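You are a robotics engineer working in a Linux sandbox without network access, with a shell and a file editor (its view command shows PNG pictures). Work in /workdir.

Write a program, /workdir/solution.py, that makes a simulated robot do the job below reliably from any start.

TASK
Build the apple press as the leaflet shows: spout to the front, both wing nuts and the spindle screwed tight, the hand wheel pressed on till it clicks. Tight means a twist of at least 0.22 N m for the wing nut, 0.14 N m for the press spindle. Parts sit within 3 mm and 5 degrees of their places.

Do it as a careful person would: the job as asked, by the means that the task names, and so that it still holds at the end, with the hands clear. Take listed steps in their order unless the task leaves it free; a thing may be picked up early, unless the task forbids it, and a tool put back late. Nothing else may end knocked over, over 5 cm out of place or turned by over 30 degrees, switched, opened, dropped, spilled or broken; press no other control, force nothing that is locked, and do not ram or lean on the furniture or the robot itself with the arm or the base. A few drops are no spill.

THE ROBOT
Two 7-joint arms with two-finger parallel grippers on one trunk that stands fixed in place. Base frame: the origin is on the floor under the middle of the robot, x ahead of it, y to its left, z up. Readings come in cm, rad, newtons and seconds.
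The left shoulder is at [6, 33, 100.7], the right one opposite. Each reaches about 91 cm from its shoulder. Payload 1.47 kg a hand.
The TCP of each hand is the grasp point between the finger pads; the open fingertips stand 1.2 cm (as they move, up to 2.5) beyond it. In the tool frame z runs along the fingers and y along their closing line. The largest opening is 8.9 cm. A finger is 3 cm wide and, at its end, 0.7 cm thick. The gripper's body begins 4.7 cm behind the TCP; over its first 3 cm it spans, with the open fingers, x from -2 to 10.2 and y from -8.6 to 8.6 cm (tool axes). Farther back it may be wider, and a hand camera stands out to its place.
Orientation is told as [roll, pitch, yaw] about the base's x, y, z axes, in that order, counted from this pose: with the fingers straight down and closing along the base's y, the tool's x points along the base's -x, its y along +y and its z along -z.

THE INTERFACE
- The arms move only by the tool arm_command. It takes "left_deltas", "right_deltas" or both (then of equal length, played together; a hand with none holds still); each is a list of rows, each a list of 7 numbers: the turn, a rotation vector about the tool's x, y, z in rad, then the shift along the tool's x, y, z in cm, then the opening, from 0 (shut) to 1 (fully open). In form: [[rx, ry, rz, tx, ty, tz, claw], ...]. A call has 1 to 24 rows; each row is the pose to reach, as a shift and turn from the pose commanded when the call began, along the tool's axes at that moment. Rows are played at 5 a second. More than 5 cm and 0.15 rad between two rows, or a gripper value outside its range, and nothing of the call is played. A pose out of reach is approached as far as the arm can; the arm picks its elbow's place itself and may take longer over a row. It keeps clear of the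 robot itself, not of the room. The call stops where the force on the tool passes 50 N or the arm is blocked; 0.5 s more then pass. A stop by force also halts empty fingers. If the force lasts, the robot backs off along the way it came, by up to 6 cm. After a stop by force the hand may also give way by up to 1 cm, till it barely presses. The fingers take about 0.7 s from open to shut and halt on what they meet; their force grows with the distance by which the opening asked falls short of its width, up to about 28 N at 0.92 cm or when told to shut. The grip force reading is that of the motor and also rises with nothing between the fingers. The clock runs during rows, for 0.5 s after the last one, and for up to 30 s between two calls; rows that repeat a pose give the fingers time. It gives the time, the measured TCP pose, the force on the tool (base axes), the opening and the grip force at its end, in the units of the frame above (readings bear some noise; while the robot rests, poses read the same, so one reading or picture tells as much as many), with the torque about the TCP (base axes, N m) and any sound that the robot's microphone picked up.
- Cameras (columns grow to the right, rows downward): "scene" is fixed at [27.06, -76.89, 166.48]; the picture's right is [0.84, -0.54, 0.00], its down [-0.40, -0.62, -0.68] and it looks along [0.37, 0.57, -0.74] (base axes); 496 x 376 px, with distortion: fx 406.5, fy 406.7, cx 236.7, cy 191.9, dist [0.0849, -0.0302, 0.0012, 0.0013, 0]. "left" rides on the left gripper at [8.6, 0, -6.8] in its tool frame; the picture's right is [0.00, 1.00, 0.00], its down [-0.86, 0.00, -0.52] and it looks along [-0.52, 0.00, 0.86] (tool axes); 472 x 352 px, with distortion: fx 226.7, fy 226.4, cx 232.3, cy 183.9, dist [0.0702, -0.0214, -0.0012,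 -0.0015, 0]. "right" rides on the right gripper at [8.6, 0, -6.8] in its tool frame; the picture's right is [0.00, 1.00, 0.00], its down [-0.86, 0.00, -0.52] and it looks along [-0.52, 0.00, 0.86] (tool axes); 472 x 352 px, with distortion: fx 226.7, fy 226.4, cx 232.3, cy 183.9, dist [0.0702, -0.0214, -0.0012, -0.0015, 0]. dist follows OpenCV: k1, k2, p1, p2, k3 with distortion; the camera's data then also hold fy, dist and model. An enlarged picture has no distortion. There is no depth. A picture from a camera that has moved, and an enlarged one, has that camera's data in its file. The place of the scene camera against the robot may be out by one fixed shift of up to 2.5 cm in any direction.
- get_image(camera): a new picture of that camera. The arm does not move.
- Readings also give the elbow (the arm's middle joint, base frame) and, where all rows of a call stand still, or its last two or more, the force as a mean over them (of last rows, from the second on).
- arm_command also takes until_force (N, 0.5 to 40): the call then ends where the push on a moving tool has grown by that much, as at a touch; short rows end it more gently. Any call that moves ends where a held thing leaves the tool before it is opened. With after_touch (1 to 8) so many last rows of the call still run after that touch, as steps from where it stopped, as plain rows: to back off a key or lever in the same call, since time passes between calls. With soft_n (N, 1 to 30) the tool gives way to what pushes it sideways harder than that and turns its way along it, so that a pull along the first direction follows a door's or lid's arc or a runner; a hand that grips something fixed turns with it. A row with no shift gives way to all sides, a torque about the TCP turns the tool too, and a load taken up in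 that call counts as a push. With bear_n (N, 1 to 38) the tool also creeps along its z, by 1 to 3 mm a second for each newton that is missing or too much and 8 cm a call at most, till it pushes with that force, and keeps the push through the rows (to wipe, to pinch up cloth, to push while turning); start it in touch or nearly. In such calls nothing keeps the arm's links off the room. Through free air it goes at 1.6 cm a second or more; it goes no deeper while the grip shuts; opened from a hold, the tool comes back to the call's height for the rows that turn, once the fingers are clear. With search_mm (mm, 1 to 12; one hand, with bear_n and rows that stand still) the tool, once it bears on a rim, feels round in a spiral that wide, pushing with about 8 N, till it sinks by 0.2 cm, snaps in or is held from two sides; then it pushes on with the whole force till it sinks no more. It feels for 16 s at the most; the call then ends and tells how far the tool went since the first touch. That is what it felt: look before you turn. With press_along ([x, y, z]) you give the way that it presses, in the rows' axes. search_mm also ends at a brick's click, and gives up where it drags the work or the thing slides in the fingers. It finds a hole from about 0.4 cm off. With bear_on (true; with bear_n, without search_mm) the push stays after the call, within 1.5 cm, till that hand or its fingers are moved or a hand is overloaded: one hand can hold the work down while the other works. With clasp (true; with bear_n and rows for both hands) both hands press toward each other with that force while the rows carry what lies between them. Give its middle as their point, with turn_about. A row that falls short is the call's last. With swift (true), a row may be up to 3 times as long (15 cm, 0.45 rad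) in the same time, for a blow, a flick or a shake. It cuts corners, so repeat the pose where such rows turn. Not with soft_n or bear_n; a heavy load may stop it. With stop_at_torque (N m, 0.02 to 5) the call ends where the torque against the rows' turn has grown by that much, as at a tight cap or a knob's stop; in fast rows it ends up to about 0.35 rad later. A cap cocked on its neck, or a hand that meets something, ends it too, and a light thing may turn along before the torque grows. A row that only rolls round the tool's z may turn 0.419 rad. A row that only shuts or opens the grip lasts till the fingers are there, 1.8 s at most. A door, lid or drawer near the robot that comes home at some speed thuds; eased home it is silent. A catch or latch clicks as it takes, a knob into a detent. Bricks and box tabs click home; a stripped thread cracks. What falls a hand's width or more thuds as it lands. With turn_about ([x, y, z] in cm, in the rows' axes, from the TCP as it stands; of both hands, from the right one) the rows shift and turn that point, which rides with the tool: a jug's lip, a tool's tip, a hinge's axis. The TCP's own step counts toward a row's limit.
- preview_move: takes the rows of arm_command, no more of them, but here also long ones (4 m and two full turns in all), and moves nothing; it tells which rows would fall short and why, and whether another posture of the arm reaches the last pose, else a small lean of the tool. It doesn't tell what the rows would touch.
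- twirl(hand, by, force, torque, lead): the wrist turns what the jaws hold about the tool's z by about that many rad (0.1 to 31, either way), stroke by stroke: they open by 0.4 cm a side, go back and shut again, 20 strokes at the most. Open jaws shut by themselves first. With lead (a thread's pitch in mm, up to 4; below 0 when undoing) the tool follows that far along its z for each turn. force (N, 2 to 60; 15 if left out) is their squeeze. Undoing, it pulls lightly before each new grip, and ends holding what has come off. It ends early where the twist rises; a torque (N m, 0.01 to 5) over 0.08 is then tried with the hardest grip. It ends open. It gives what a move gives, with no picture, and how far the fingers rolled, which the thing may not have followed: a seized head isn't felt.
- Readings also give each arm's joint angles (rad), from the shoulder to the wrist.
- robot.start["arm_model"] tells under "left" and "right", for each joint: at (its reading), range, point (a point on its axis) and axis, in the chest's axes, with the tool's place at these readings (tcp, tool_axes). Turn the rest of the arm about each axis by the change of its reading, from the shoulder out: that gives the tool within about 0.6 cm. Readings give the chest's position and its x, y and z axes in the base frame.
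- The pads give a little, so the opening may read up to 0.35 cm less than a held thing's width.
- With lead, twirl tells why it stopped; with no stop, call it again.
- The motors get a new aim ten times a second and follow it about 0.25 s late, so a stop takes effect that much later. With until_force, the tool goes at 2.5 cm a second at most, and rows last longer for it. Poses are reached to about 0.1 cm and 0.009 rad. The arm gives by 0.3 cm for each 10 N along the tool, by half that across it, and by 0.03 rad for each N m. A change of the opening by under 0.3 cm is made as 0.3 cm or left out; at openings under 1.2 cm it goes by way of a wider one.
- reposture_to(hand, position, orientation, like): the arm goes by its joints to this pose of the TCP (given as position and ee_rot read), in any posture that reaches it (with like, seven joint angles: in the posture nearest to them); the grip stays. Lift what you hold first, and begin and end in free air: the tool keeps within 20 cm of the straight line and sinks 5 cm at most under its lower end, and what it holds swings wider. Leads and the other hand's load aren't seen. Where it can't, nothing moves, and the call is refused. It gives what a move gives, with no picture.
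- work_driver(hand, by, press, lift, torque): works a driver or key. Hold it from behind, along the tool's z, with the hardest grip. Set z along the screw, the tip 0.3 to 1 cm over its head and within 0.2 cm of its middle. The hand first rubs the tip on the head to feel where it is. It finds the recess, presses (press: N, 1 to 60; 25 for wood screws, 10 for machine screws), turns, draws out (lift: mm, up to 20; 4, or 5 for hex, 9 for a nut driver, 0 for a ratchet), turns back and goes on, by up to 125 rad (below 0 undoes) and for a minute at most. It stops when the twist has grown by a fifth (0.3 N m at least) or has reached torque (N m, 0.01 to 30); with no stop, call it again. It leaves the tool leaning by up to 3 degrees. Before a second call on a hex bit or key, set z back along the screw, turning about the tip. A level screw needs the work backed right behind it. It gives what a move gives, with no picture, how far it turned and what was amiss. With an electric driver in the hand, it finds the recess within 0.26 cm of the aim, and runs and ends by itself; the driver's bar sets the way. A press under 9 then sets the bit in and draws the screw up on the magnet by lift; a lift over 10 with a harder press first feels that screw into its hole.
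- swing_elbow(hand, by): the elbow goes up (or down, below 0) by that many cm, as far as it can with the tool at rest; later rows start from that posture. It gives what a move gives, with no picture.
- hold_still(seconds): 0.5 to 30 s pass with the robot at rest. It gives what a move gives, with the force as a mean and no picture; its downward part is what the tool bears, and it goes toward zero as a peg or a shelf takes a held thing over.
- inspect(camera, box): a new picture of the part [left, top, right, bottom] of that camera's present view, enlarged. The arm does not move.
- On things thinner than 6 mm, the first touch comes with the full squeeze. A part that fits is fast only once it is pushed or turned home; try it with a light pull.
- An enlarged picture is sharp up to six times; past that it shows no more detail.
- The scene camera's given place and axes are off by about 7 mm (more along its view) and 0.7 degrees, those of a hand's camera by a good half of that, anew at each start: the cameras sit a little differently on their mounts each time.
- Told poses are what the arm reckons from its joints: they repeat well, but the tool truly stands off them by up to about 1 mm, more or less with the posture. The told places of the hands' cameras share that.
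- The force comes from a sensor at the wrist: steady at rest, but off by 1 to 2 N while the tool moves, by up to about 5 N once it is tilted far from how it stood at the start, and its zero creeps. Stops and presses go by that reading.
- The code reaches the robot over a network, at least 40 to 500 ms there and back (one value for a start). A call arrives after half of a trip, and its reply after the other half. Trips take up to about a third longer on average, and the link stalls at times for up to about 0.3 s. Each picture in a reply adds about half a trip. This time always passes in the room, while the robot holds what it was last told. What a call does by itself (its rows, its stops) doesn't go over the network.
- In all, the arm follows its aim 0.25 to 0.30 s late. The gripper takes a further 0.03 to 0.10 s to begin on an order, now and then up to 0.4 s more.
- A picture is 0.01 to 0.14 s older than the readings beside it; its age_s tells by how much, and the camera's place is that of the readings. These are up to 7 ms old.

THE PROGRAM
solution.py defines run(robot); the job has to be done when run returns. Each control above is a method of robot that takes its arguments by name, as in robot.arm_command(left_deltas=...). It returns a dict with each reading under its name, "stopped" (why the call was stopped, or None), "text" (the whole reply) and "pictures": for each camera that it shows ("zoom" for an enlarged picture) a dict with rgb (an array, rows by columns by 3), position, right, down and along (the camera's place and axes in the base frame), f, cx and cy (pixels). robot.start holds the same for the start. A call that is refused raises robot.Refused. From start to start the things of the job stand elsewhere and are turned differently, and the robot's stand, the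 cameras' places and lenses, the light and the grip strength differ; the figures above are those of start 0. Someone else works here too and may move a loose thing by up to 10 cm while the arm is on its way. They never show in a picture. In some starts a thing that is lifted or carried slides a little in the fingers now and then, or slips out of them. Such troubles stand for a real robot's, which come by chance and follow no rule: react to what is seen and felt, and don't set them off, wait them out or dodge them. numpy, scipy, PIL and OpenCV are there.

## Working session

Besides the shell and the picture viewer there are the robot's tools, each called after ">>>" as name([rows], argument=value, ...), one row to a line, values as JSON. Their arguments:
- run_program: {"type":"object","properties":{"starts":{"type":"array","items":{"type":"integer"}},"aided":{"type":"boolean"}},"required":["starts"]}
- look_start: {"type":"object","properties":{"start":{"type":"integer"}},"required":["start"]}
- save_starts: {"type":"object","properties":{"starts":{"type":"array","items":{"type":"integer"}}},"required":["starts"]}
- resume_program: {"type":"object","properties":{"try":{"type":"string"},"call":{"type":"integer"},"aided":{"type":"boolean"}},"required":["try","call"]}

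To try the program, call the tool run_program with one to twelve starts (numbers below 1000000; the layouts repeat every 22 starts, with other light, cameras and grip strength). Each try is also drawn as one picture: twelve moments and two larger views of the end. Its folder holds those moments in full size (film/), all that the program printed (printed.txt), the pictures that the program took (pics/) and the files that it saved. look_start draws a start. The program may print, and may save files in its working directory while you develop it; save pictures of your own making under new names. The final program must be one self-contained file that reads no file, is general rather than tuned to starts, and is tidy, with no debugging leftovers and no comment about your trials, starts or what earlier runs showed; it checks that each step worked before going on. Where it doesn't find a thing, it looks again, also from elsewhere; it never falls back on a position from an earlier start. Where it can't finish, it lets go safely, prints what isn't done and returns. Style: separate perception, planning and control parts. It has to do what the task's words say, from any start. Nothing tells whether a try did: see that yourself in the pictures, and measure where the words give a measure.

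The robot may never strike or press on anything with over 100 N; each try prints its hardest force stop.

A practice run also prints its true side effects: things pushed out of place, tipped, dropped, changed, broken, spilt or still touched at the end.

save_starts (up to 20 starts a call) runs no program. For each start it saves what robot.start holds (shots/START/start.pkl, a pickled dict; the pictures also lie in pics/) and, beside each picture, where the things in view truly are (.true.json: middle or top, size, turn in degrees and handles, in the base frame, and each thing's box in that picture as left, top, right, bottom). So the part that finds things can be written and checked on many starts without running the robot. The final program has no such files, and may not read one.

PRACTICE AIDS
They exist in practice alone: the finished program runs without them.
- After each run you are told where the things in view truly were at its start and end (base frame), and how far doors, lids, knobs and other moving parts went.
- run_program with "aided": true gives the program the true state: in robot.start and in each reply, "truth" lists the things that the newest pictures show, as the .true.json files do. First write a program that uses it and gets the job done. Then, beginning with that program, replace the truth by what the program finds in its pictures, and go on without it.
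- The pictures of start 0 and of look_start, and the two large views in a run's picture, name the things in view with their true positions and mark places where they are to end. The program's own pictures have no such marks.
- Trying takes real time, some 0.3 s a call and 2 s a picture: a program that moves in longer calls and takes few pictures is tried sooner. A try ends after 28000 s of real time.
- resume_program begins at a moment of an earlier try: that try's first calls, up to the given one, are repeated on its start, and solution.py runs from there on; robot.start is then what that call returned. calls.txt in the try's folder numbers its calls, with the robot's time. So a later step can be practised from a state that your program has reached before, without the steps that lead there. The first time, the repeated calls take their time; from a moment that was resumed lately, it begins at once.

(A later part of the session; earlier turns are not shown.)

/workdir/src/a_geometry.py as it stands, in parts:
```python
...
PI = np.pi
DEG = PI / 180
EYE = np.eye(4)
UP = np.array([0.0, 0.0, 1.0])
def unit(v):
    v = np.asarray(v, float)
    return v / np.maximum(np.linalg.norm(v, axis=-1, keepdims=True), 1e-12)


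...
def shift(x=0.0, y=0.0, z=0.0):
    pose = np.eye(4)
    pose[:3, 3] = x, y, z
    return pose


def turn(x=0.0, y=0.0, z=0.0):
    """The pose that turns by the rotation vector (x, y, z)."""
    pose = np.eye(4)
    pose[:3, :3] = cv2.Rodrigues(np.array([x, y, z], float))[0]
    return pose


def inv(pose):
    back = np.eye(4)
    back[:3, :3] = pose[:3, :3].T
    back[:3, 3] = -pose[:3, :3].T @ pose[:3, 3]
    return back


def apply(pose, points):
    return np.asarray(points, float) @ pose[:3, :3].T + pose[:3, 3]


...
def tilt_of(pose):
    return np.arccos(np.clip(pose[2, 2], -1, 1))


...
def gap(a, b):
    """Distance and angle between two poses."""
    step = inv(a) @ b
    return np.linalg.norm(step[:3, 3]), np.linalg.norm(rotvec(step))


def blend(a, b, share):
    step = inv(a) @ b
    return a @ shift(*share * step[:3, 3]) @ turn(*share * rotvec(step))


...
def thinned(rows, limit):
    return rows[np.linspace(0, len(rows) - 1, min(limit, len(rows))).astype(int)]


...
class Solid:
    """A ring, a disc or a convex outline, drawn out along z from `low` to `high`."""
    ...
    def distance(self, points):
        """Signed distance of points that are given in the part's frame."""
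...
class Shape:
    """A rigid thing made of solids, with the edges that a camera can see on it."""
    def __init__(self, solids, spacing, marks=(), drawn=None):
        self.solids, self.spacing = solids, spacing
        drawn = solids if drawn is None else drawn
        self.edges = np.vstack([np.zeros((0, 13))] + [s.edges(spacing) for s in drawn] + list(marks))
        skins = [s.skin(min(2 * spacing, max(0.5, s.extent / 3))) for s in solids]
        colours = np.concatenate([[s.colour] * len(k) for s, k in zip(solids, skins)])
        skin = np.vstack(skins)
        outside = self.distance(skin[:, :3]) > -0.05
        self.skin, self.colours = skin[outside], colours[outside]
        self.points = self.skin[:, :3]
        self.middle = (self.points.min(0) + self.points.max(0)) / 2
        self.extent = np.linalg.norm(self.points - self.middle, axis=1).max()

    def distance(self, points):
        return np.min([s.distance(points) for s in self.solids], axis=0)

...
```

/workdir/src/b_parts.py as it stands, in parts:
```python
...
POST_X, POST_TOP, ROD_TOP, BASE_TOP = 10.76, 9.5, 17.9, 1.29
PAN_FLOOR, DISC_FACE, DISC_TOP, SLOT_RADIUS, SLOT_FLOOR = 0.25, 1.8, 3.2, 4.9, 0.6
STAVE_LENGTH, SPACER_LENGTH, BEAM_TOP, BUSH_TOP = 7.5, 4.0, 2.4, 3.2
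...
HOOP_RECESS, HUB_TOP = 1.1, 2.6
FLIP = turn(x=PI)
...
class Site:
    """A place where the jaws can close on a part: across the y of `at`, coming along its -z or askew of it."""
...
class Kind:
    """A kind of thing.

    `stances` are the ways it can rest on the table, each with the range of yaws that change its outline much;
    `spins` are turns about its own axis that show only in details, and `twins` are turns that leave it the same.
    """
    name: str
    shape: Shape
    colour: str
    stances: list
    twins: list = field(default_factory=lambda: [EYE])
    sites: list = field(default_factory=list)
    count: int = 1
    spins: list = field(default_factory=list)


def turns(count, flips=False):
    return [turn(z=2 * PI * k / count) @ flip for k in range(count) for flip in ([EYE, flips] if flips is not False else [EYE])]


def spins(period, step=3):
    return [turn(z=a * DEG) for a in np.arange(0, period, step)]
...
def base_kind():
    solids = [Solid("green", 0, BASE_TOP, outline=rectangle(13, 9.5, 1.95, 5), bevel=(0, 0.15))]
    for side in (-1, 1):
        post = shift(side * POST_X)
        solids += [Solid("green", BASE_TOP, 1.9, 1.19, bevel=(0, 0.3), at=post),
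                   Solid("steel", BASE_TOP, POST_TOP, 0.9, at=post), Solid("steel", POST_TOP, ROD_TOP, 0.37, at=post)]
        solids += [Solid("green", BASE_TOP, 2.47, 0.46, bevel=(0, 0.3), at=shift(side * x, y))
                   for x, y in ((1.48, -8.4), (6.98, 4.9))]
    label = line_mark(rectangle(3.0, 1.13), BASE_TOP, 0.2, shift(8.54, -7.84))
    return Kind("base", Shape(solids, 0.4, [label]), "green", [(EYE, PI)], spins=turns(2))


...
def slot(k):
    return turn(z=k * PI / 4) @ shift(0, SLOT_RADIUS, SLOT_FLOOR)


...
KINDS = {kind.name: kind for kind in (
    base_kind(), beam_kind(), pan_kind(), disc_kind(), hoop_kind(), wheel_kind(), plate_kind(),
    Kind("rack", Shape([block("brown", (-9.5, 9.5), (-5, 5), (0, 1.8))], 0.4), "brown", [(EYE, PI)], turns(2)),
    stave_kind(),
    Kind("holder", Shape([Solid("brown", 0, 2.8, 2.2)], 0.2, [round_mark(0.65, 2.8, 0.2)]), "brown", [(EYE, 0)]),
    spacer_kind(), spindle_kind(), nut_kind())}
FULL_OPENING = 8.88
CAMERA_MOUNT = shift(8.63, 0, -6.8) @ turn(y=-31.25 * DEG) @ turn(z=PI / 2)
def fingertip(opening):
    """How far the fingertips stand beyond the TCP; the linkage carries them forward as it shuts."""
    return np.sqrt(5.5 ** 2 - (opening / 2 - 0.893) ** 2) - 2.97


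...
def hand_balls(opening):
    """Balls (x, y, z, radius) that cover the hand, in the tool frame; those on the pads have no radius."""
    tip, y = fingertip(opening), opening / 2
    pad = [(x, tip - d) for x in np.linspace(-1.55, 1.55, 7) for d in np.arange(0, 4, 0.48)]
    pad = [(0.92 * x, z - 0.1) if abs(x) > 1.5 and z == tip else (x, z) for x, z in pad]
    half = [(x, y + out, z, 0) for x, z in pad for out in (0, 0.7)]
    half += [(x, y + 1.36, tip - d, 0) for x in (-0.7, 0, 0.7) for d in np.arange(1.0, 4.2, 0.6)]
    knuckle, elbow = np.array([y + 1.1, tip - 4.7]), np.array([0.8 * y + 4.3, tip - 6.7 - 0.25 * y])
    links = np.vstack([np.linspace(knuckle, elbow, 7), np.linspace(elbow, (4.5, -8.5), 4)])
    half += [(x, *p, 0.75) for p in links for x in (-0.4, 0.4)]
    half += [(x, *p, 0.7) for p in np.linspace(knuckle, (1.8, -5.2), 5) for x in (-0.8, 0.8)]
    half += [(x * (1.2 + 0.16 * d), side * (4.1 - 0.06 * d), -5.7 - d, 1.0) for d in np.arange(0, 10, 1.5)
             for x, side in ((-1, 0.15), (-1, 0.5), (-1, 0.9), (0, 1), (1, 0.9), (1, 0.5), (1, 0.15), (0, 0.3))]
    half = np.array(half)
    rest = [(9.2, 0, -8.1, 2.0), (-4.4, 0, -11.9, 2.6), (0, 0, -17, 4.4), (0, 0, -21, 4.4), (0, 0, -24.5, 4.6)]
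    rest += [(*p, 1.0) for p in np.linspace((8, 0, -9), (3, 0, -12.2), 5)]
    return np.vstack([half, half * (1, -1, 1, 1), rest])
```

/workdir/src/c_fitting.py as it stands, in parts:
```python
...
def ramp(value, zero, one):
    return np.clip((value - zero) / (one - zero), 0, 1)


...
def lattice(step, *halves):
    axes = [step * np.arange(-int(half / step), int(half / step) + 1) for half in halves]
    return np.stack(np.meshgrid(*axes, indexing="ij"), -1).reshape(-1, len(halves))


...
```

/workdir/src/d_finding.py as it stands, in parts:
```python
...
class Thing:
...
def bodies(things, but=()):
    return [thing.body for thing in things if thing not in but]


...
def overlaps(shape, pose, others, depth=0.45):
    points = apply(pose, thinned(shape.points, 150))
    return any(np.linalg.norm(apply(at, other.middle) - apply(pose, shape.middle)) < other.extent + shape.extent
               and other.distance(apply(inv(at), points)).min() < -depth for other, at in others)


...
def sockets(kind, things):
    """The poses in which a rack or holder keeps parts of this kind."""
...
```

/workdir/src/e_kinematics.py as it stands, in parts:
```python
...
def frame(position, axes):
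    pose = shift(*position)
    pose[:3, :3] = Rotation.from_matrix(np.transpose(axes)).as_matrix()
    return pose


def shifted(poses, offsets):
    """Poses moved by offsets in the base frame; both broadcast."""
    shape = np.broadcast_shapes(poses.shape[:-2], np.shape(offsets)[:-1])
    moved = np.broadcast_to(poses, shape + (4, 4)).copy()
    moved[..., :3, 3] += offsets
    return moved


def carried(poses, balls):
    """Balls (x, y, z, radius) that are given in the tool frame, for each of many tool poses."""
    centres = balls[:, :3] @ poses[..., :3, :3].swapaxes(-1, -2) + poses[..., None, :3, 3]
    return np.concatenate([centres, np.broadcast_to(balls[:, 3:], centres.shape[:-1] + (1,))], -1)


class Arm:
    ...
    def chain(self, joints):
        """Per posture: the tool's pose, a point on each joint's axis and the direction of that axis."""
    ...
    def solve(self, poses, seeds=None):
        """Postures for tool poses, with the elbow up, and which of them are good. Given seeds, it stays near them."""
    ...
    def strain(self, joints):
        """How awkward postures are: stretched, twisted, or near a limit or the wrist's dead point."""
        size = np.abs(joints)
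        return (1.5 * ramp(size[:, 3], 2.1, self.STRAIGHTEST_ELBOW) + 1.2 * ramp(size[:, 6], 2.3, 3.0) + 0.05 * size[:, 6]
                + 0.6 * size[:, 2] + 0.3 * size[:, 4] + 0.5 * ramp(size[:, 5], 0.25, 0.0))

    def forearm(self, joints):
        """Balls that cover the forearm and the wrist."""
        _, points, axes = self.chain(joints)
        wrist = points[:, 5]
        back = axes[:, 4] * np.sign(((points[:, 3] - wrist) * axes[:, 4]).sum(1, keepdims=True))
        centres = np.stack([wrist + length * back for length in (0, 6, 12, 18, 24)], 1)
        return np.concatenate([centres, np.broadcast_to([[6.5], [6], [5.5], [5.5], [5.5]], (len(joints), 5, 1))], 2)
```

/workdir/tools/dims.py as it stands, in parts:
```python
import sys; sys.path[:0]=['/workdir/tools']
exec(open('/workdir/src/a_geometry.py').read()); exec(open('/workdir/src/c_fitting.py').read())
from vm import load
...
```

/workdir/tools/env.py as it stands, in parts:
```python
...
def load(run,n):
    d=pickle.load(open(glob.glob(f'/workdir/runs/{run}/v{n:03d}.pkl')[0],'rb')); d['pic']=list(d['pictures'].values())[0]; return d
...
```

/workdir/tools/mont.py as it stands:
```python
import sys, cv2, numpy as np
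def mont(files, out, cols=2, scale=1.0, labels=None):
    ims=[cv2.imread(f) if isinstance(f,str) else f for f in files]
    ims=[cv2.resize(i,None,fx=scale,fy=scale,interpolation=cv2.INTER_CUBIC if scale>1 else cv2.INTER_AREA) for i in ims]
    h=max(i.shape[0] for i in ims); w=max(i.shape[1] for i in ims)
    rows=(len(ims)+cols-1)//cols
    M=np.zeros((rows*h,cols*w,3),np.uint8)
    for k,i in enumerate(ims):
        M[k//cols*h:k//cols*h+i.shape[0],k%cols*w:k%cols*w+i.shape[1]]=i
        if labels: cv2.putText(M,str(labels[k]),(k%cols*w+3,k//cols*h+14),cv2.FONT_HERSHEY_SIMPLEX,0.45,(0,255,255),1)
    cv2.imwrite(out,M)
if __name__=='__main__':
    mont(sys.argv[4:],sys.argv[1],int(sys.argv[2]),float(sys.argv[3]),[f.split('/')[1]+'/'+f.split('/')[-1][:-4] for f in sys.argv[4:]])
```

```bash
cd /workdir; cat > src/f_planning.py <<'E'


# ======================================================================================
# Planning: grips, places and routes
# ======================================================================================

FAR = 3.0
LEAST_CLEARANCE = 0.12
TRANSIT_CLEARANCE = 1.3


class Trouble(Exception):
    """Something did not go as planned; the step may be tried again."""


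@dataclass
class Scene:
    """What is known of the room: the table's height and outline, and the things on it."""
    level: float = 74.0
    table: Solid = None
    things: list = field(default_factory=list)

    def of(self, name, placed=None):
        return [t for t in self.things if t.kind.name == name and placed in (None, t.placed)]

    def one(self, name):
        return self.of(name)[0]


def clearance(balls, obstacles, level=-np.inf):
    """Per set of balls, the least distance to the obstacles and the table, up to FAR."""
    flat = balls.reshape(-1, 4)
    centres, radii = flat[:, :3], flat[:, 3]
    least = np.minimum(FAR, centres[:, 2] - radii - level)
    low, high = (centres - radii[:, None]).min(0), (centres + radii[:, None]).max(0)
    for shape, pose in obstacles:
        middle = apply(pose, shape.middle)
        if np.linalg.norm(middle - np.clip(middle, low, high)) > shape.extent + FAR:
            continue
        local = apply(inv(pose), centres)
        near = np.flatnonzero((np.abs(local - shape.middle) - shape.half).max(1) - radii < least)
        if len(near):
            least[near] = np.minimum(least[near], shape.distance(local[near]) - radii[near])
    return least.reshape(balls.shape[:-1]).min(-1)


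def hand_with(opening, load=None):
    """The balls of the hand and of what it holds; `load` is (shape, its pose in the tool frame)."""
    balls = hand_balls(round(min(opening, FULL_OPENING), 1))
    if load is None:
        return balls
    points = apply(load[1], thinned(load[0].points, 400))
    return np.vstack([balls, np.pad(points, ((0, 0), (0, 1)))])


@dataclass
class Grip:
    """The tool's pose in a part's frame while the jaws are shut on one of its sites."""
    tool: np.ndarray
    site: Site
    cost: float


@functools.lru_cache(None)
def grips_of(name):
    kind, grips = KINDS[name], []
    for site in kind.sites:
        steps = int(site.askew / (7.5 * DEG) + 0.01)
        for tilt, (rank, depth), offset in itertools.product(
                7.5 * DEG * np.arange(-steps, steps + 1), enumerate(site.depths), (0, 0.5, 0.95)):
            tool = (site.at @ turn(y=tilt) @ shift(-np.sign(tilt) * offset, 0, fingertip(site.width) - depth)
                    @ turn(y=PI))
            balls = carried(tool, hand_with(site.width + 0.5))
            if (tilt or not offset) and clearance(balls, [(kind.shape, EYE)]) > LEAST_CLEARANCE:
                grips += [Grip(tool @ flip, site, site.cost + 0.5 * rank + offset) for flip in turns(2)]
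    return grips


@dataclass
class Berth:
    """A pose in which a part stays put. It goes in and out along the vertical, over the length `entry`.

    `host` is the thing that fixes that pose, and `upright` asks for a tool that points straight down.
    """
    pose: np.ndarray
    entry: float = 0.0
    host: Thing = None
    upright: bool = False


@dataclass
class Hold:
    """How a hand takes a part from a berth or leaves it there; the open hand comes and goes along `away`."""
    hand: str
    grip: Grip
    tool: np.ndarray
    joints: np.ndarray
    opening: float
    away: np.ndarray

    @property
    def part(self):
        return self.tool @ inv(self.grip.tool)

    @property
    def standoff(self):
        return shift(*self.away) @ self.tool


class Holds:
    """All the ways in which the hands reach a part in one berth. Collisions are checked on demand."""

    STANDOFF = 5.0

    def __init__(self, arms, scene, thing, berth, banned=()):
        self.arms, self.level, self.berth = arms, scene.level, berth
        self.others, self.itself = bodies(scene.things, [thing]), [(thing.kind.shape, berth.pose)]
        self.grips = grips_of(thing.kind.name)
        tools = berth.pose @ np.array(thing.kind.twins)[:, None] @ np.array([g.tool for g in self.grips])
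        index = np.tile(np.arange(len(self.grips)), len(thing.kind.twins))
        tools = tools.reshape(-1, 4, 4)
        tilt = np.arccos(np.clip(-tools[:, 2, 2], -1, 1))
        sight = np.arccos(-(tools @ CAMERA_MOUNT)[:, 2, 2].clip(-1, 1))
        cost = (np.array([g.cost for g in self.grips])[index] + 0.5 * (tilt / (30 * DEG)) ** 2
                + 2.0 * ramp(sight, 40 * DEG, 80 * DEG))
        keep = np.flatnonzero(tilt < (2.5 if berth.upright else 62) * DEG)
        columns = []
        for number, (hand, arm) in enumerate(arms.items()):
            joints, good = arm.solve(tools[keep])
            for other, tool in banned:
                good &= (hand != other) | (np.abs(tools[keep] - tool)[:, :3].max(1) > (0.2, 0.2, 0.2, 1.5)).any(1)
            rows = keep[good]
            columns.append((number * len(self.grips) + index[rows], tools[rows], joints[good],
                            cost[rows] + arm.strain(joints[good])))
        self.keys, self.tools, self.joints, self.costs = (np.concatenate(c) for c in zip(*columns))
        self.checked = {}

    def cheapest(self):
        """Per pair of hand and grip: the least cost that is not yet ruled out, and the row that has it."""
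        costs, rows = np.full(len(self.arms) * len(self.grips), np.inf), np.zeros(len(self.arms) * len(self.grips), int)
        order = np.argsort(-self.costs, kind="stable")
        costs[self.keys[order]], rows[self.keys[order]] = self.costs[order], order
        return costs, rows

    def check(self, row):
        """The hold of a row, or None if the hand would touch something; the row's cost is brought up to date."""
        if row not in self.checked:
            self.checked[row], extra = self._checked(row)
            self.costs[row] += extra
        return self.checked[row]

    def _checked(self, row):
        number, index = divmod(self.keys[row], len(self.grips))
        hand, grip, tool, joints = list(self.arms)[number], self.grips[index], self.tools[row], self.joints[row]
        arm, width = self.arms[hand], grip.site.width
        rises = np.arange(0, self.berth.entry + 1.5, 0.7)[:, None] * UP
        shut = carried(shifted(tool, rises), hand_with(width))
        if (clearance(shut[0], self.others, self.level) < LEAST_CLEARANCE
                or clearance(arm.forearm(joints[None]), self.others, self.level)[0] < 0.5):
            return None, np.inf
        room = clearance(shut, self.others).min()
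        if room < LEAST_CLEARANCE or not reaches_along(arm, joints, tool, rises[-1]):
            return None, np.inf
        best, cost = None, np.inf
        ways = [-tool[:3, 2]] + ([UP, unit(UP - tool[:3, 2])] if tool[2, 2] > -0.99 else [])
        for (rank, play), (turned, way) in itertools.product(enumerate((2.4, 1.4, 0.7)), enumerate(ways)):
            least = 0.35 * rank + 0.3 * turned
            if least >= cost:
                continue
            opening, away = min(width + play, FULL_OPENING), self.STANDOFF * way
            balls = carried(shifted(tool, np.linspace(0, 1, 8)[:, None] ** 1.3 * away), hand_with(opening))
            side = min(room, clearance(balls, self.others).min())
            value = least + 2.5 * ramp(side, 0.9, LEAST_CLEARANCE)
            if (value < cost and min(side, clearance(balls, self.itself, self.level).min()) > LEAST_CLEARANCE
                    and reaches_along(arm, joints, tool, away)):
                best, cost = Hold(hand, grip, tool, joints, opening, away), value
        return best, cost

    def best(self):
        """The cheapest hold that is free."""
        while len(self.costs) and np.isfinite(self.costs.min()):
            row = np.argmin(self.costs)
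            if row in self.checked:
                return self.checked[row]
            self.check(row)
        return None


def reaches_along(arm, joints, tool, offset):
    """Whether the arm can shift the tool by an offset without a great change of posture."""
    ends, good = arm.solve(shifted(tool, offset), joints)
    return good[0] and np.abs(ends[0] - joints).max() < 0.15 + 0.06 * np.linalg.norm(offset)


@dataclass
class Move:
    """One hand takes a part from one berth to another without changing its grip."""
    take: Hold
    leave: Hold
    source: Berth
    target: Berth
    cost: float


def direct_move(source, target, limit=np.inf):
    """The cheapest move between two sets of holds, if one costs less than the limit."""
    while True:
        (first, first_rows), (second, second_rows) = source.cheapest(), target.cheapest()
        total = first + second
        keys = np.argsort(total)[:12]
        if total[keys[0]] >= limit:
            return None
        rows = first_rows[keys[0]], second_rows[keys[0]]
        if rows[0] in source.checked and rows[1] in target.checked:
            return Move(source.checked[rows[0]], target.checked[rows[1]], source.berth, target.berth, total[keys[0]])
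        for key in keys[total[keys] < min(limit, total[keys[0]] + 0.5)]:
            if source.check(first_rows[key]):
                target.check(second_rows[key])


class Planner:
    """Chooses grips, places for a change of grip, and routes through the scene."""

    GOOD_COST, REGRIP_COST = 7.0, 4.5

    def __init__(self, arms, scene):
        self.arms, self.scene, self.banned = arms, scene, []

    def holds(self, thing, berth):
        return Holds(self.arms, self.scene, thing, berth, self.banned)

    def berth_of(self, thing):
        """Where a part is now, and how far it has to rise to come free."""
        points, others = apply(thing.pose, thing.kind.shape.points), bodies(self.scene.things, [thing])
        lowest = points[:, 2].min()
        tops = [solid.corners @ pose[2, :3] + pose[2, 3] for shape, pose in others for solid in shape.solids
                if solid.distance(apply(inv(pose), points[points[:, 2] < lowest + 0.3])).min() < 0.1]
        return Berth(thing.pose, max([0.0] + [top.max() - lowest for top in tops]))

    def spots(self, thing, keep_out=(), per_turn=2):
        """Free berths on the table, and in the rack or holder, where a part can be set down; the roomiest first."""
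        scene, kind, found = self.scene, thing.kind, []
        others = bodies(scene.things, [thing]) + list(keep_out)
        cells = lattice(2.0, 100, 100, 0) + UP * scene.level
        radii = np.array([np.linalg.norm(cells[:, :2] - arm.shoulder[:2], axis=1) for arm in self.arms.values()])
        keep = (radii.min(0) < 70) & (scene.table.distance(cells) < -0.5)
        cells, radii = cells[keep], radii[:, keep]
        for stance, period in kind.steady:
            for yaw in np.arange(0, max(period, 0.1) - 0.01, min(max(period, 0.1), PI / 6)):
                pose = turn(z=yaw) @ stance
                middle = apply(pose, kind.shape.middle)
                pose = shift(-middle[0], -middle[1]) @ pose
                points = apply(pose, thinned(kind.shape.points, 120)) + cells[:, None]
                room = clearance(np.pad(points, ((0, 0), (0, 0), (0, 1))), others)
                flat = np.dstack([points[..., :2], np.full(points.shape[:2], scene.level - 5.0)])
                inside = scene.table.distance(flat.reshape(-1, 3)).reshape(len(cells), -1).max(1) < 0
                around = clearance(np.pad(cells + 3 * UP, ((0, 0), (0, 1)), constant_values=5.0)[:, None], others)
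                travel = np.linalg.norm(cells - thing.middle, axis=1)
                for radius in radii:
                    cost = (2 * ramp(room, FAR, 1.0) + 0.2 * (FAR - around) + 0.012 * travel
                            + ramp(np.abs(radius - 58), 4, 12) + np.where(inside & (room > 1.0) & (radius < 70), 0, np.inf))
                    for _ in range(per_turn):
                        k = np.argmin(cost)
                        if np.isfinite(cost[k]):
                            found.append((cost[k], Berth(shift(*cells[k]) @ pose)))
                        cost[np.linalg.norm(cells - cells[k], axis=1) < 9] = np.inf
        for host in scene.things:
            for pose in sockets(kind, [host]):
                if gap(pose, thing.pose)[0] > 1 and not overlaps(kind.shape, pose, bodies(scene.things, [thing, host]), 0.1):
                    depth = apply(host.pose, host.kind.shape.points)[:, 2].max() - pose[2, 3]
                    found.append((0.5, Berth(pose, depth, host)))
        return sorted(found, key=lambda entry: entry[0])

    def next_move(self, thing, goal):
        """The first move of the cheapest way to the goal that has at most two changes of grip."""
        source, target = self.holds(thing, self.berth_of(thing)), self.holds(thing, goal)
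        best = direct_move(source, target)
        cost = best.cost if best else np.inf
        if cost < self.GOOD_COST or not source.best() or not target.best():
            return best
        onward, reached = [], []
        for price, berth in self.spots(thing):
            stop = self.holds(thing, berth)
            allowed = cost - price - self.REGRIP_COST
            second = direct_move(stop, target, allowed)
            first = direct_move(source, stop, allowed - (second.cost if second else 0))
            if first and second:
                best, cost = first, first.cost + second.cost + price + self.REGRIP_COST
            elif first or second:
                (reached if first else onward).append(((first or second).cost + price, stop, first))
            if cost < 1.5 * self.GOOD_COST + self.REGRIP_COST and len(onward) + len(reached) > 8:
                break
        reached, onward = (sorted(stops, key=lambda entry: entry[0])[:20] for stops in (reached, onward))
        for (before, stop, first), (after, next_stop, _) in itertools.product(reached, onward):
            middle = direct_move(stop, next_stop, cost - before - after - 2 * self.REGRIP_COST)
            if middle:
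                best, cost = first, before + after + middle.cost + 2 * self.REGRIP_COST
        return best

    def move_aside(self, thing, keep_out):
        """A move that puts a part on a free spot of the table, away from the given bodies."""
        source, best, cost = self.holds(thing, self.berth_of(thing)), None, np.inf
        for price, berth in self.spots(thing, keep_out)[:40]:
            lying = tilt_of(berth.pose @ thing.kind.twins[0]) > 0.5
            move = direct_move(source, self.holds(thing, berth), cost - price - 3 * lying)
            if move:
                best, cost = move, move.cost + price + 3 * lying
        return best

    def room_along(self, arm, postures, balls, obstacles):
        tools = arm.chain(postures)[0]
        return clearance(np.concatenate([carried(tools, balls), arm.forearm(postures)], 1), obstacles, self.scene.level)

    def exits(self, arm, tool, joints, balls, obstacles):
        """Ends of straight ways from a pose into free air, as (length, pose, joints)."""
        inward = unit((arm.shoulder - tool[:3, 3]) * (1, 1, 0))
        start = clearance(carried(tool, balls), obstacles, self.scene.level)
        found = [(0.0, tool, joints)] if start > TRANSIT_CLEARANCE + 0.1 else []
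        lengths = np.arange(1.0, 25)
        for detour, way in enumerate(unit([UP, UP + 0.35 * inward, UP - tool[:3, 2], UP + inward, -tool[:3, 2]])):
            poses = shifted(tool, lengths[:, None] * way)
            postures, good = arm.solve(poses, joints)
            room = clearance(np.concatenate([carried(poses, balls), arm.forearm(postures)], 1), obstacles, self.scene.level)
            good &= (room > min(0.8, start - 0.08)) & (np.abs(np.diff(postures, axis=0, prepend=[joints])).max(1) < 0.15)
            good = np.logical_and.accumulate(good) & (room > TRANSIT_CLEARANCE + 0.1)
            found += [(lengths[k] + 0.4 * detour, poses[k], postures[k]) for k in (1, 3, 6, 9, 13, 17, 22) if good[k]]
        return sorted(found, key=lambda entry: entry[0])

    def swing_is_free(self, arm, first, last, balls, obstacles):
        """Whether all joints can turn at once from one posture to another."""
        change = np.abs(last - first)
        count = 3 + int(change @ (65, 65, 55, 55, 35, 35, 14) / 1.5)
        postures = np.linspace(first, last, count)
        return all(self.room_along(arm, part, balls, obstacles).min() > TRANSIT_CLEARANCE
                   for part in (postures[count // 2:][:1], postures[::6], postures))

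    def route(self, hand, tool, joints, goal, goal_joints, balls, but=()):
        """A straight way out, postures to swing through, and the pose from which the goal is reached straight."""
        arm, obstacles = self.arms[hand], bodies(self.scene.things, but)
        outs, ins = (self.exits(arm, *end, balls, obstacles) for end in ((tool, joints), (goal, goal_joints)))
        for out, into in sorted(itertools.product(outs, ins), key=lambda pair: pair[0][0] + pair[1][0])[:400]:
            if self.swing_is_free(arm, out[2], into[2], balls, obstacles):
                return out[1], [out[2], into[2]], into[1]
        for out, into in itertools.product(outs[::-1][:5], ins[::-1][:5]):
            high = (out[2] + into[2]) / 2
            high[1:6] = -0.35, 0, 1.9, 0, 1.2
            if all(self.swing_is_free(arm, end[2], high, balls, obstacles) for end in (out, into)):
                return out[1], [out[2], high, into[2]], into[1]
        raise Trouble("no free route for the %s hand" % hand)

    def viewpoints(self, hand, point, distance, balls):
        """Free tool poses from which the hand's camera looks at a point, as (cost, yaw, pose, joints)."""
        arm, poses, views = self.arms[hand], [], []
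        for yaw, bearing, lean in itertools.product(np.arange(0, 360, 20) * DEG, np.arange(0, 360, 90) * DEG, (0, 15, 30)):
            if lean or not bearing:
                camera = turn(z=yaw + bearing) @ turn(x=lean * DEG) @ turn(z=-bearing) @ FLIP
                poses.append(shift(*point) @ camera @ shift(z=-distance) @ inv(CAMERA_MOUNT))
                views.append((lean, yaw))
        poses = np.array(poses)
        joints, good = arm.solve(poses)
        good[good] = self.room_along(arm, joints[good], balls, bodies(self.scene.things)) > 2.5
        costs = arm.strain(joints) + np.array(views)[:, 0] / 25
        return sorted(((costs[k], views[k][1], poses[k], joints[k]) for k in np.flatnonzero(good)), key=lambda e: e[0])
E
python3 - <<'E'
s=open('/workdir/src/a_geometry.py').read()
s=s.replace("        self.extent = np.linalg.norm(self.points - self.middle, axis=1).max()\n","        self.half = self.points.max(0) - self.middle + 0.1\n        self.extent = np.linalg.norm(self.points - self.middle, axis=1).max()\n")
open('/workdir/src/a_geometry.py','w').write(s)
s=open('/workdir/src/b_parts.py').read()
s=s.replace('''    spins: list = field(default_factory=list)
''','''    spins: list = field(default_factory=list)

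    @property
    def steady(self):
        """The stances in which it may be set down for a while, each with the range of yaws that differ."""
        return {"pan": [(EYE, 2 * PI)], "hoop": [(EYE, PI)], "disc": [(EYE, PI / 4)], "plate": self.stances[:1],
                "spacer": self.stances[:1], "stave": self.stances[:1]}.get(self.name, self.stances)
''')
s=s.replace("np.linspace(-1.55, 1.55, 7) for d in np.arange(0, 4, 0.48)]","np.linspace(-1.55, 1.55, 6) for d in np.arange(0, 4, 0.62)]")
s=s.replace('''    return Kind("base", Shape(solids, 0.4, [label]), "green", [(EYE, PI)], spins=turns(2))''','''    sites = [Site(shift(side * POST_X, 0, POST_TOP - 1.2) @ spin, 1.8, (1.2, 0.7), askew=45 * DEG)
             for side in (-1, 1) for spin in turns(24)[:12]]
    return Kind("base", Shape(solids, 0.4, [label]), "green", [(EYE, PI)], sites=sites, spins=turns(2))''')
open('/workdir/src/b_parts.py','w').write(s)
E
cat > tools/plan.py <<'E'
exec(open('/workdir/tools/env.py').read())
def setup(s):
    st=pickle.load(open(f'/workdir/shots/{s}/start.pkl','rb')); chest=frame(st['chest position'],st['chest axes'])
    A={h:Arm(st['arm_model'][h],chest) for h in('right','left')}
    W,o=pickle.load(open(f'/workdir/v/world{s}.pkl','rb'))
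    sc=Scene(74.0,Solid('table',0,74.0,outline=o),[Thing(KINDS[k],p) for k,p in W])
    return Planner(A,sc),sc
def desc(h): return f"{h.hand[0]} t{np.degrees(np.arccos(min(1,-h.tool[2,2]))):.0f} w{h.grip.site.width} o{h.opening:.1f} gc{h.grip.cost:.1f}"
def carry(P,t,goal):
    for k in range(4):
        t0=time.time(); m=P.next_move(t,goal)
        if m is None: print('   ',t.kind.name,'NO MOVE',t.pose[:3,3],'%.1fs'%(time.time()-t0)); t.pose=goal.pose; return
        t1=time.time()
        try:
            a=shift(z=m.source.entry+1.5)@m.take.tool; b=shift(z=m.target.entry+1.5)@m.leave.tool; arm=P.arms[m.take.hand]
            r=P.route(m.take.hand,a,arm.solve(a,m.take.joints)[0][0],b,arm.solve(b,m.leave.joints)[0][0],hand_with(m.take.grip.site.width,(t.kind.shape,inv(m.take.grip.tool))),[t]); rr='up %.0f/%.0f n%d'%(gap(a,r[0])[0],gap(b,r[2])[0],len(r[1]))
        except Trouble as e: rr='NO ROUTE'
        if VERB or m.cost>6 or m.target is not goal or 'NO' in rr: print('   ',t.kind.name,'c%.1f'%m.cost,desc(m.take),'->',desc(m.leave),'goal' if m.target is goal else np.round(m.target.pose[:2,3]),rr,'%.1f+%.1fs'%(t1-t0,time.time()-t1))
        t.pose=m.leave.part
        if m.target is goal: return
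VERB=False
if __name__=='__main__':
  VERB=len(sys.argv)==2
  for s in map(int,sys.argv[1:]):
    P,sc=setup(s); t0=time.time()
    base=sc.one('base'); B=base.pose.copy(); y=B[1,3]
    B[0,3]=min(6+np.sqrt(66**2-(y+10.8+33)**2),6+np.sqrt(63**2-(y+33)**2))
    if s==4: B=shift(65,-18,74)@turn(z=PI/2)
    print(s,B[:2,3])
    ko=[(base.kind.shape,blend(base.pose,B,k/4)) for k in range(5)]
    for t in sc.things:
        if t is not base and clearance(np.pad(apply(t.pose,t.kind.shape.points),((0,0),(0,1))),ko)<1.5:
            m=P.move_aside(t,ko) if t.kind.sites else None
            print('   aside',t.kind.name,m and (round(m.cost,1),desc(m.take),np.round(m.target.pose[:2,3])))
            if m: t.pose=m.leave.part
    base.pose=B
    D=B@shift(z=BASE_TOP+PAN_FLOOR)
    goals=[('pan',Berth(B@shift(z=BASE_TOP),1.3)),('disc',Berth(D,2.2))]+[('stave',Berth(D@slot(k),1.2)) for k in (2,6,1,3,5,7,0,4)]
    goals+=[('hoop',Berth(D@shift(z=SLOT_FLOOR+STAVE_LENGTH-HOOP_RECESS),1.1)),('plate',Berth(D@shift(z=DISC_TOP),5.5))]+[('spacer',Berth(B@shift(x,0,POST_TOP),8.4)) for x in(-POST_X,POST_X)]
    goals+=[('beam',Berth(B@shift(z=13.5),4.4))]+[('nut',Berth(B@shift(x,0,ROD_TOP),0,None,True)) for x in(-POST_X,POST_X)]+[('spindle',Berth(B@shift(z=16.7),0,None,True)),('wheel',Berth(B@shift(z=18.3),1.4,None,True))]
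    for name,g in goals:
        t=min(sc.of(name,False),key=lambda t:np.linalg.norm(t.middle-P.arms['right'].shoulder)); carry(P,t,g); t.placed=True
        if name=='nut': t.pose=shift(z=-2)@t.pose
        if name=='spindle': t.pose=shift(z=-5.1)@t.pose
    print('   total %.0fs'%(time.time()-t0),flush=True)
E
timeout 550 python3 tools/plan.py 0
```

```text
0 [ 63.149 -10.784]Traceback (most recent call last):
  File "/workdir/tools/plan.py", line 33, in <module>
    m=P.move_aside(t,ko) if t.kind.sites else None
      ~~~~~~~~~~~~^^^^^^
  File "/workdir/src/f_planning.py", line 303, in move_aside
    for price, berth in self.spots(thing, keep_out)[:40]:
                        ~~~~~~~~~~^^^^^^^^^^^^^^^^^
  File "/workdir/src/f_planning.py", line 254, in spots
    room = clearance(np.pad(points, ((0, 0), (0, 0), (0, 1))), others)
  File "/workdir/src/f_planning.py", line 35, in clearance
    low, high = (centres - radii[:, None]).min(0), (centres + radii[:, None]).max(0)
                ~~~~~~~~~~~~~~~~~~~~~~~~~~~~~~^^^
    return umr_minimum(a, axis, None, out, keepdims, initial, where)
ValueError: zero-size array to reduction operation minimum which has no identity
```

```bash
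cd /workdir; sed -i "s/Solid('table',0,74.0,outline=o)/Solid('table',0,200,outline=o)/" tools/plan.py; python3 - <<'E'
s=open('/workdir/src/f_planning.py').read()
s=s.replace('''                flat = np.dstack([points[..., :2], np.full(points.shape[:2], scene.level - 5.0)])
                inside = scene.table.distance(flat.reshape(-1, 3))''','''                inside = scene.table.distance(points.reshape(-1, 3))''')
s=s.replace('''    flat = balls.reshape(-1, 4)
''','''    flat = balls.reshape(-1, 4)
    if not len(flat):
        return np.zeros(balls.shape[:-2])
''')
open('/workdir/src/f_planning.py','w').write(s)
E
timeout 550 python3 tools/plan.py 0
```

```text
0 [ 63.149 -10.784]
   aside beam (np.float64(0.1), 'l t0 w3.4 o5.8 gc0.0', array([64., 48.]))
   aside nut (np.float64(1.1), 'r t0 w4.5 o6.9 gc0.5', array([ 59., -32.]))
    pan c2.2 l t15 w1.22 o3.6 gc0.9 -> l t15 w1.22 o3.6 gc0.9 [73. 21.] up 0/0 n2 8.3+0.3s
    pan c1.8 l t0 w1.22 o3.6 gc0.0 -> l t0 w1.22 o3.6 gc0.0 goal NO ROUTE 0.7+2.0s
    disc c1.1 r t8 w3.16 o5.6 gc0.5 -> r t8 w3.16 o5.6 gc0.5 goal up 0/10 n2 0.4+2.0s
    stave c1.1 r t23 w0.8 o3.2 gc0.0 -> r t23 w0.8 o3.2 gc0.0 goal up 4/2 n2 0.8+1.2s
    stave c1.1 r t23 w0.8 o3.2 gc0.0 -> r t23 w0.8 o3.2 gc0.0 goal up 0/7 n2 1.2+0.4s
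    stave c1.2 r t0 w0.8 o3.2 gc0.0 -> r t0 w0.8 o3.2 gc0.0 goal up 10/2 n2 1.4+0.7s
    stave c1.1 r t0 w0.8 o3.2 gc0.0 -> r t0 w0.8 o3.2 gc0.0 goal up 18/7 n2 1.0+2.0s
    stave c1.2 l t8 w0.8 o3.2 gc0.5 -> l t8 w0.8 o3.2 gc0.5 goal up 4/7 n2 1.6+0.4s
    stave c1.7 r t15 w0.8 o3.2 gc0.0 -> r t15 w0.8 o3.2 gc0.0 goal up 0/7 n2 2.7+1.0s
    stave c1.2 l t0 w0.8 o3.2 gc0.0 -> l t0 w0.8 o3.2 gc0.0 goal up 0/10 n2 2.0+0.9s
    stave c2.7 l t15 w0.8 o3.2 gc0.0 -> l t15 w0.8 o3.2 gc0.0 goal NO ROUTE 1.7+0.2s
    hoop NO MOVE [ 85.127 -52.745  74.   ] 0.2s
    plate c0.6 l t8 w3.18 o5.6 gc0.0 -> l t8 w3.18 o4.6 gc0.0 goal up 0/4 n2 3.2+0.6s
    spacer c0.4 r t0 w2.18 o4.6 gc0.0 -> r t0 w2.18 o4.6 gc0.0 goal up 0/4 n2 3.7+0.3s
    spacer c1.8 r t30 w2.18 o4.6 gc0.0 -> r t30 w2.18 o4.6 gc0.0 goal up 0/2 n2 1.2+0.3s
    beam c1.5 l t15 w3.4 o5.8 gc0.5 -> l t15 w3.4 o5.8 gc0.5 goal up 0/2 n2 0.2+0.3s
    nut NO MOVE [ 59.066 -42.443  74.9  ] 7.1s
    nut NO MOVE [ 58.88 -32.    74.9 ] 9.2s
    spindle c0.0 r t0 w2.7 o5.1 gc0.0 -> r t0 w2.7 o5.1 gc0.0 goal up 0/10 n2 0.3+2.5s
    wheel c0.2 r t0 w2.6 o5.0 gc0.0 -> r t0 w2.6 o5.0 gc0.0 goal up 0/10 n2 0.8+2.6s
   total 75s
```

```bash
cd /workdir; cat > /tmp/p.py <<'E'
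__name__='x'
exec(open('/workdir/tools/plan.py').read())
P,sc=setup(0)
for name in ('hoop','nut'):
    t=sc.one(name); b=P.berth_of(t); H=P.holds(t,b); print(name,len(grips_of(name)),b.entry,len(H.keys),H.best() and desc(H.best()))
    for r in range(len(H.keys)): H.check(r)
    print(sorted({(desc(h),round(np.degrees(np.arctan2(h.tool[1,2],h.tool[0,2])))) for h in H.checked.values() if h})[:40])
t=sc.one('nut'); t.pose=shift(58,-40,74); H=P.holds(t,P.berth_of(t))
for r in range(len(H.keys)): H.check(r)
print(sorted({desc(h) for h in H.checked.values() if h}))
E
python3 /tmp/p.py
```

```text
hoop 14 0.0 0 None
[]
nut 438 0.0 122 r t0 w4.5 o6.9 gc0.5
[('r t0 w4.5 o6.9 gc0.5', 8), ('r t0 w4.5 o6.9 gc0.5', 105), ('r t0 w4.5 o6.9 gc1.0', 8), ('r t0 w4.5 o6.9 gc1.0', 105), ('r t0 w4.5 o6.9 gc1.4', 8), ('r t0 w4.5 o6.9 gc1.4', 105), ('r t0 w4.5 o6.9 gc1.5', 8), ('r t0 w4.5 o6.9 gc1.5', 105), ('r t0 w4.5 o6.9 gc1.9', 8), ('r t0 w4.5 o6.9 gc1.9', 105), ('r t15 w4.5 o6.9 gc1.0', -19), ('r t8 w4.5 o6.9 gc1.0', -19), ('r t8 w4.5 o6.9 gc1.5', -19), ('r t8 w4.5 o6.9 gc1.9', -19)]
['r t15 w4.5 o5.2 gc0.0', 'r t15 w4.5 o5.2 gc0.5', 'r t15 w4.5 o5.2 gc1.0', 'r t15 w4.5 o5.2 gc1.9', 'r t15 w4.5 o5.9 gc1.5', 'r t23 w4.5 o5.2 gc0.0', 'r t23 w4.5 o5.2 gc0.5', 'r t23 w4.5 o5.2 gc1.0', 'r t23 w4.5 o5.9 gc1.5', 'r t23 w4.5 o5.9 gc1.9', 'r t30 w4.5 o5.2 gc0.0', 'r t30 w4.5 o5.2 gc0.5', 'r t30 w4.5 o5.2 gc1.0', 'r t30 w4.5 o5.2 gc1.4', 'r t30 w4.5 o5.2 gc1.5', 'r t30 w4.5 o5.2 gc1.9', 'r t30 w4.5 o5.9 gc1.0', 'r t37 w4.5 o5.2 gc0.0', 'r t37 w4.5 o5.2 gc0.5', 'r t37 w4.5 o5.2 gc1.0', 'r t37 w4.5 o5.2 gc1.4', 'r t37 w4.5 o5.2 gc1.5', 'r t37 w4.5 o5.2 gc1.9', 'r t37 w4.5 o5.9 gc1.0', 'r t38 w4.5 o5.2 gc0.0', 'r t38 w4.5 o5.2 gc0.5', 'r t38 w4.5 o5.2 gc1.0', 'r t38 w4.5 o5.2 gc1.4', 'r t38 w4.5 o5.2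 gc1.5', 'r t38 w4.5 o5.2 gc1.9', 'r t38 w4.5 o5.9 gc1.0', 'r t45 w4.5 o5.2 gc0.5', 'r t45 w4.5 o5.2 gc0.9', 'r t45 w4.5 o5.2 gc1.0', 'r t45 w4.5 o5.2 gc1.4', 'r t45 w4.5 o5.2 gc1.5', 'r t45 w4.5 o5.2 gc1.9', 'r t45 w4.5 o5.9 gc1.0', 'r t52 w4.5 o5.2 gc0.5', 'r t52 w4.5 o5.2 gc0.9', 'r t52 w4.5 o5.2 gc1.0', 'r t52 w4.5 o5.2 gc1.4', 'r t52 w4.5 o5.2 gc1.5', 'r t52 w4.5 o5.2 gc1.9', 'r t53 w4.5 o5.2 gc0.5', 'r t53 w4.5 o5.2 gc0.9', 'r t53 w4.5 o5.2 gc1.0', 'r t53 w4.5 o5.2 gc1.4', 'r t53 w4.5 o5.2 gc1.5', 'r t53 w4.5 o5.2 gc1.9', 'r t60 w4.5 o5.2 gc0.5', 'r t60 w4.5 o5.2 gc0.9', 'r t60 w4.5 o5.2 gc1.0', 'r t60 w4.5 o5.2 gc1.4', 'r t60 w4.5 o5.2 gc1.5', 'r t60 w4.5 o5.2 gc1.9', 'r t60 w4.5 o5.9 gc0.5', 'r t8 w4.5 o5.2 gc0.0', 'r t8 w4.5 o5.2 gc0.5', 'r t8 w4.5 o5.2 gc1.0']
```

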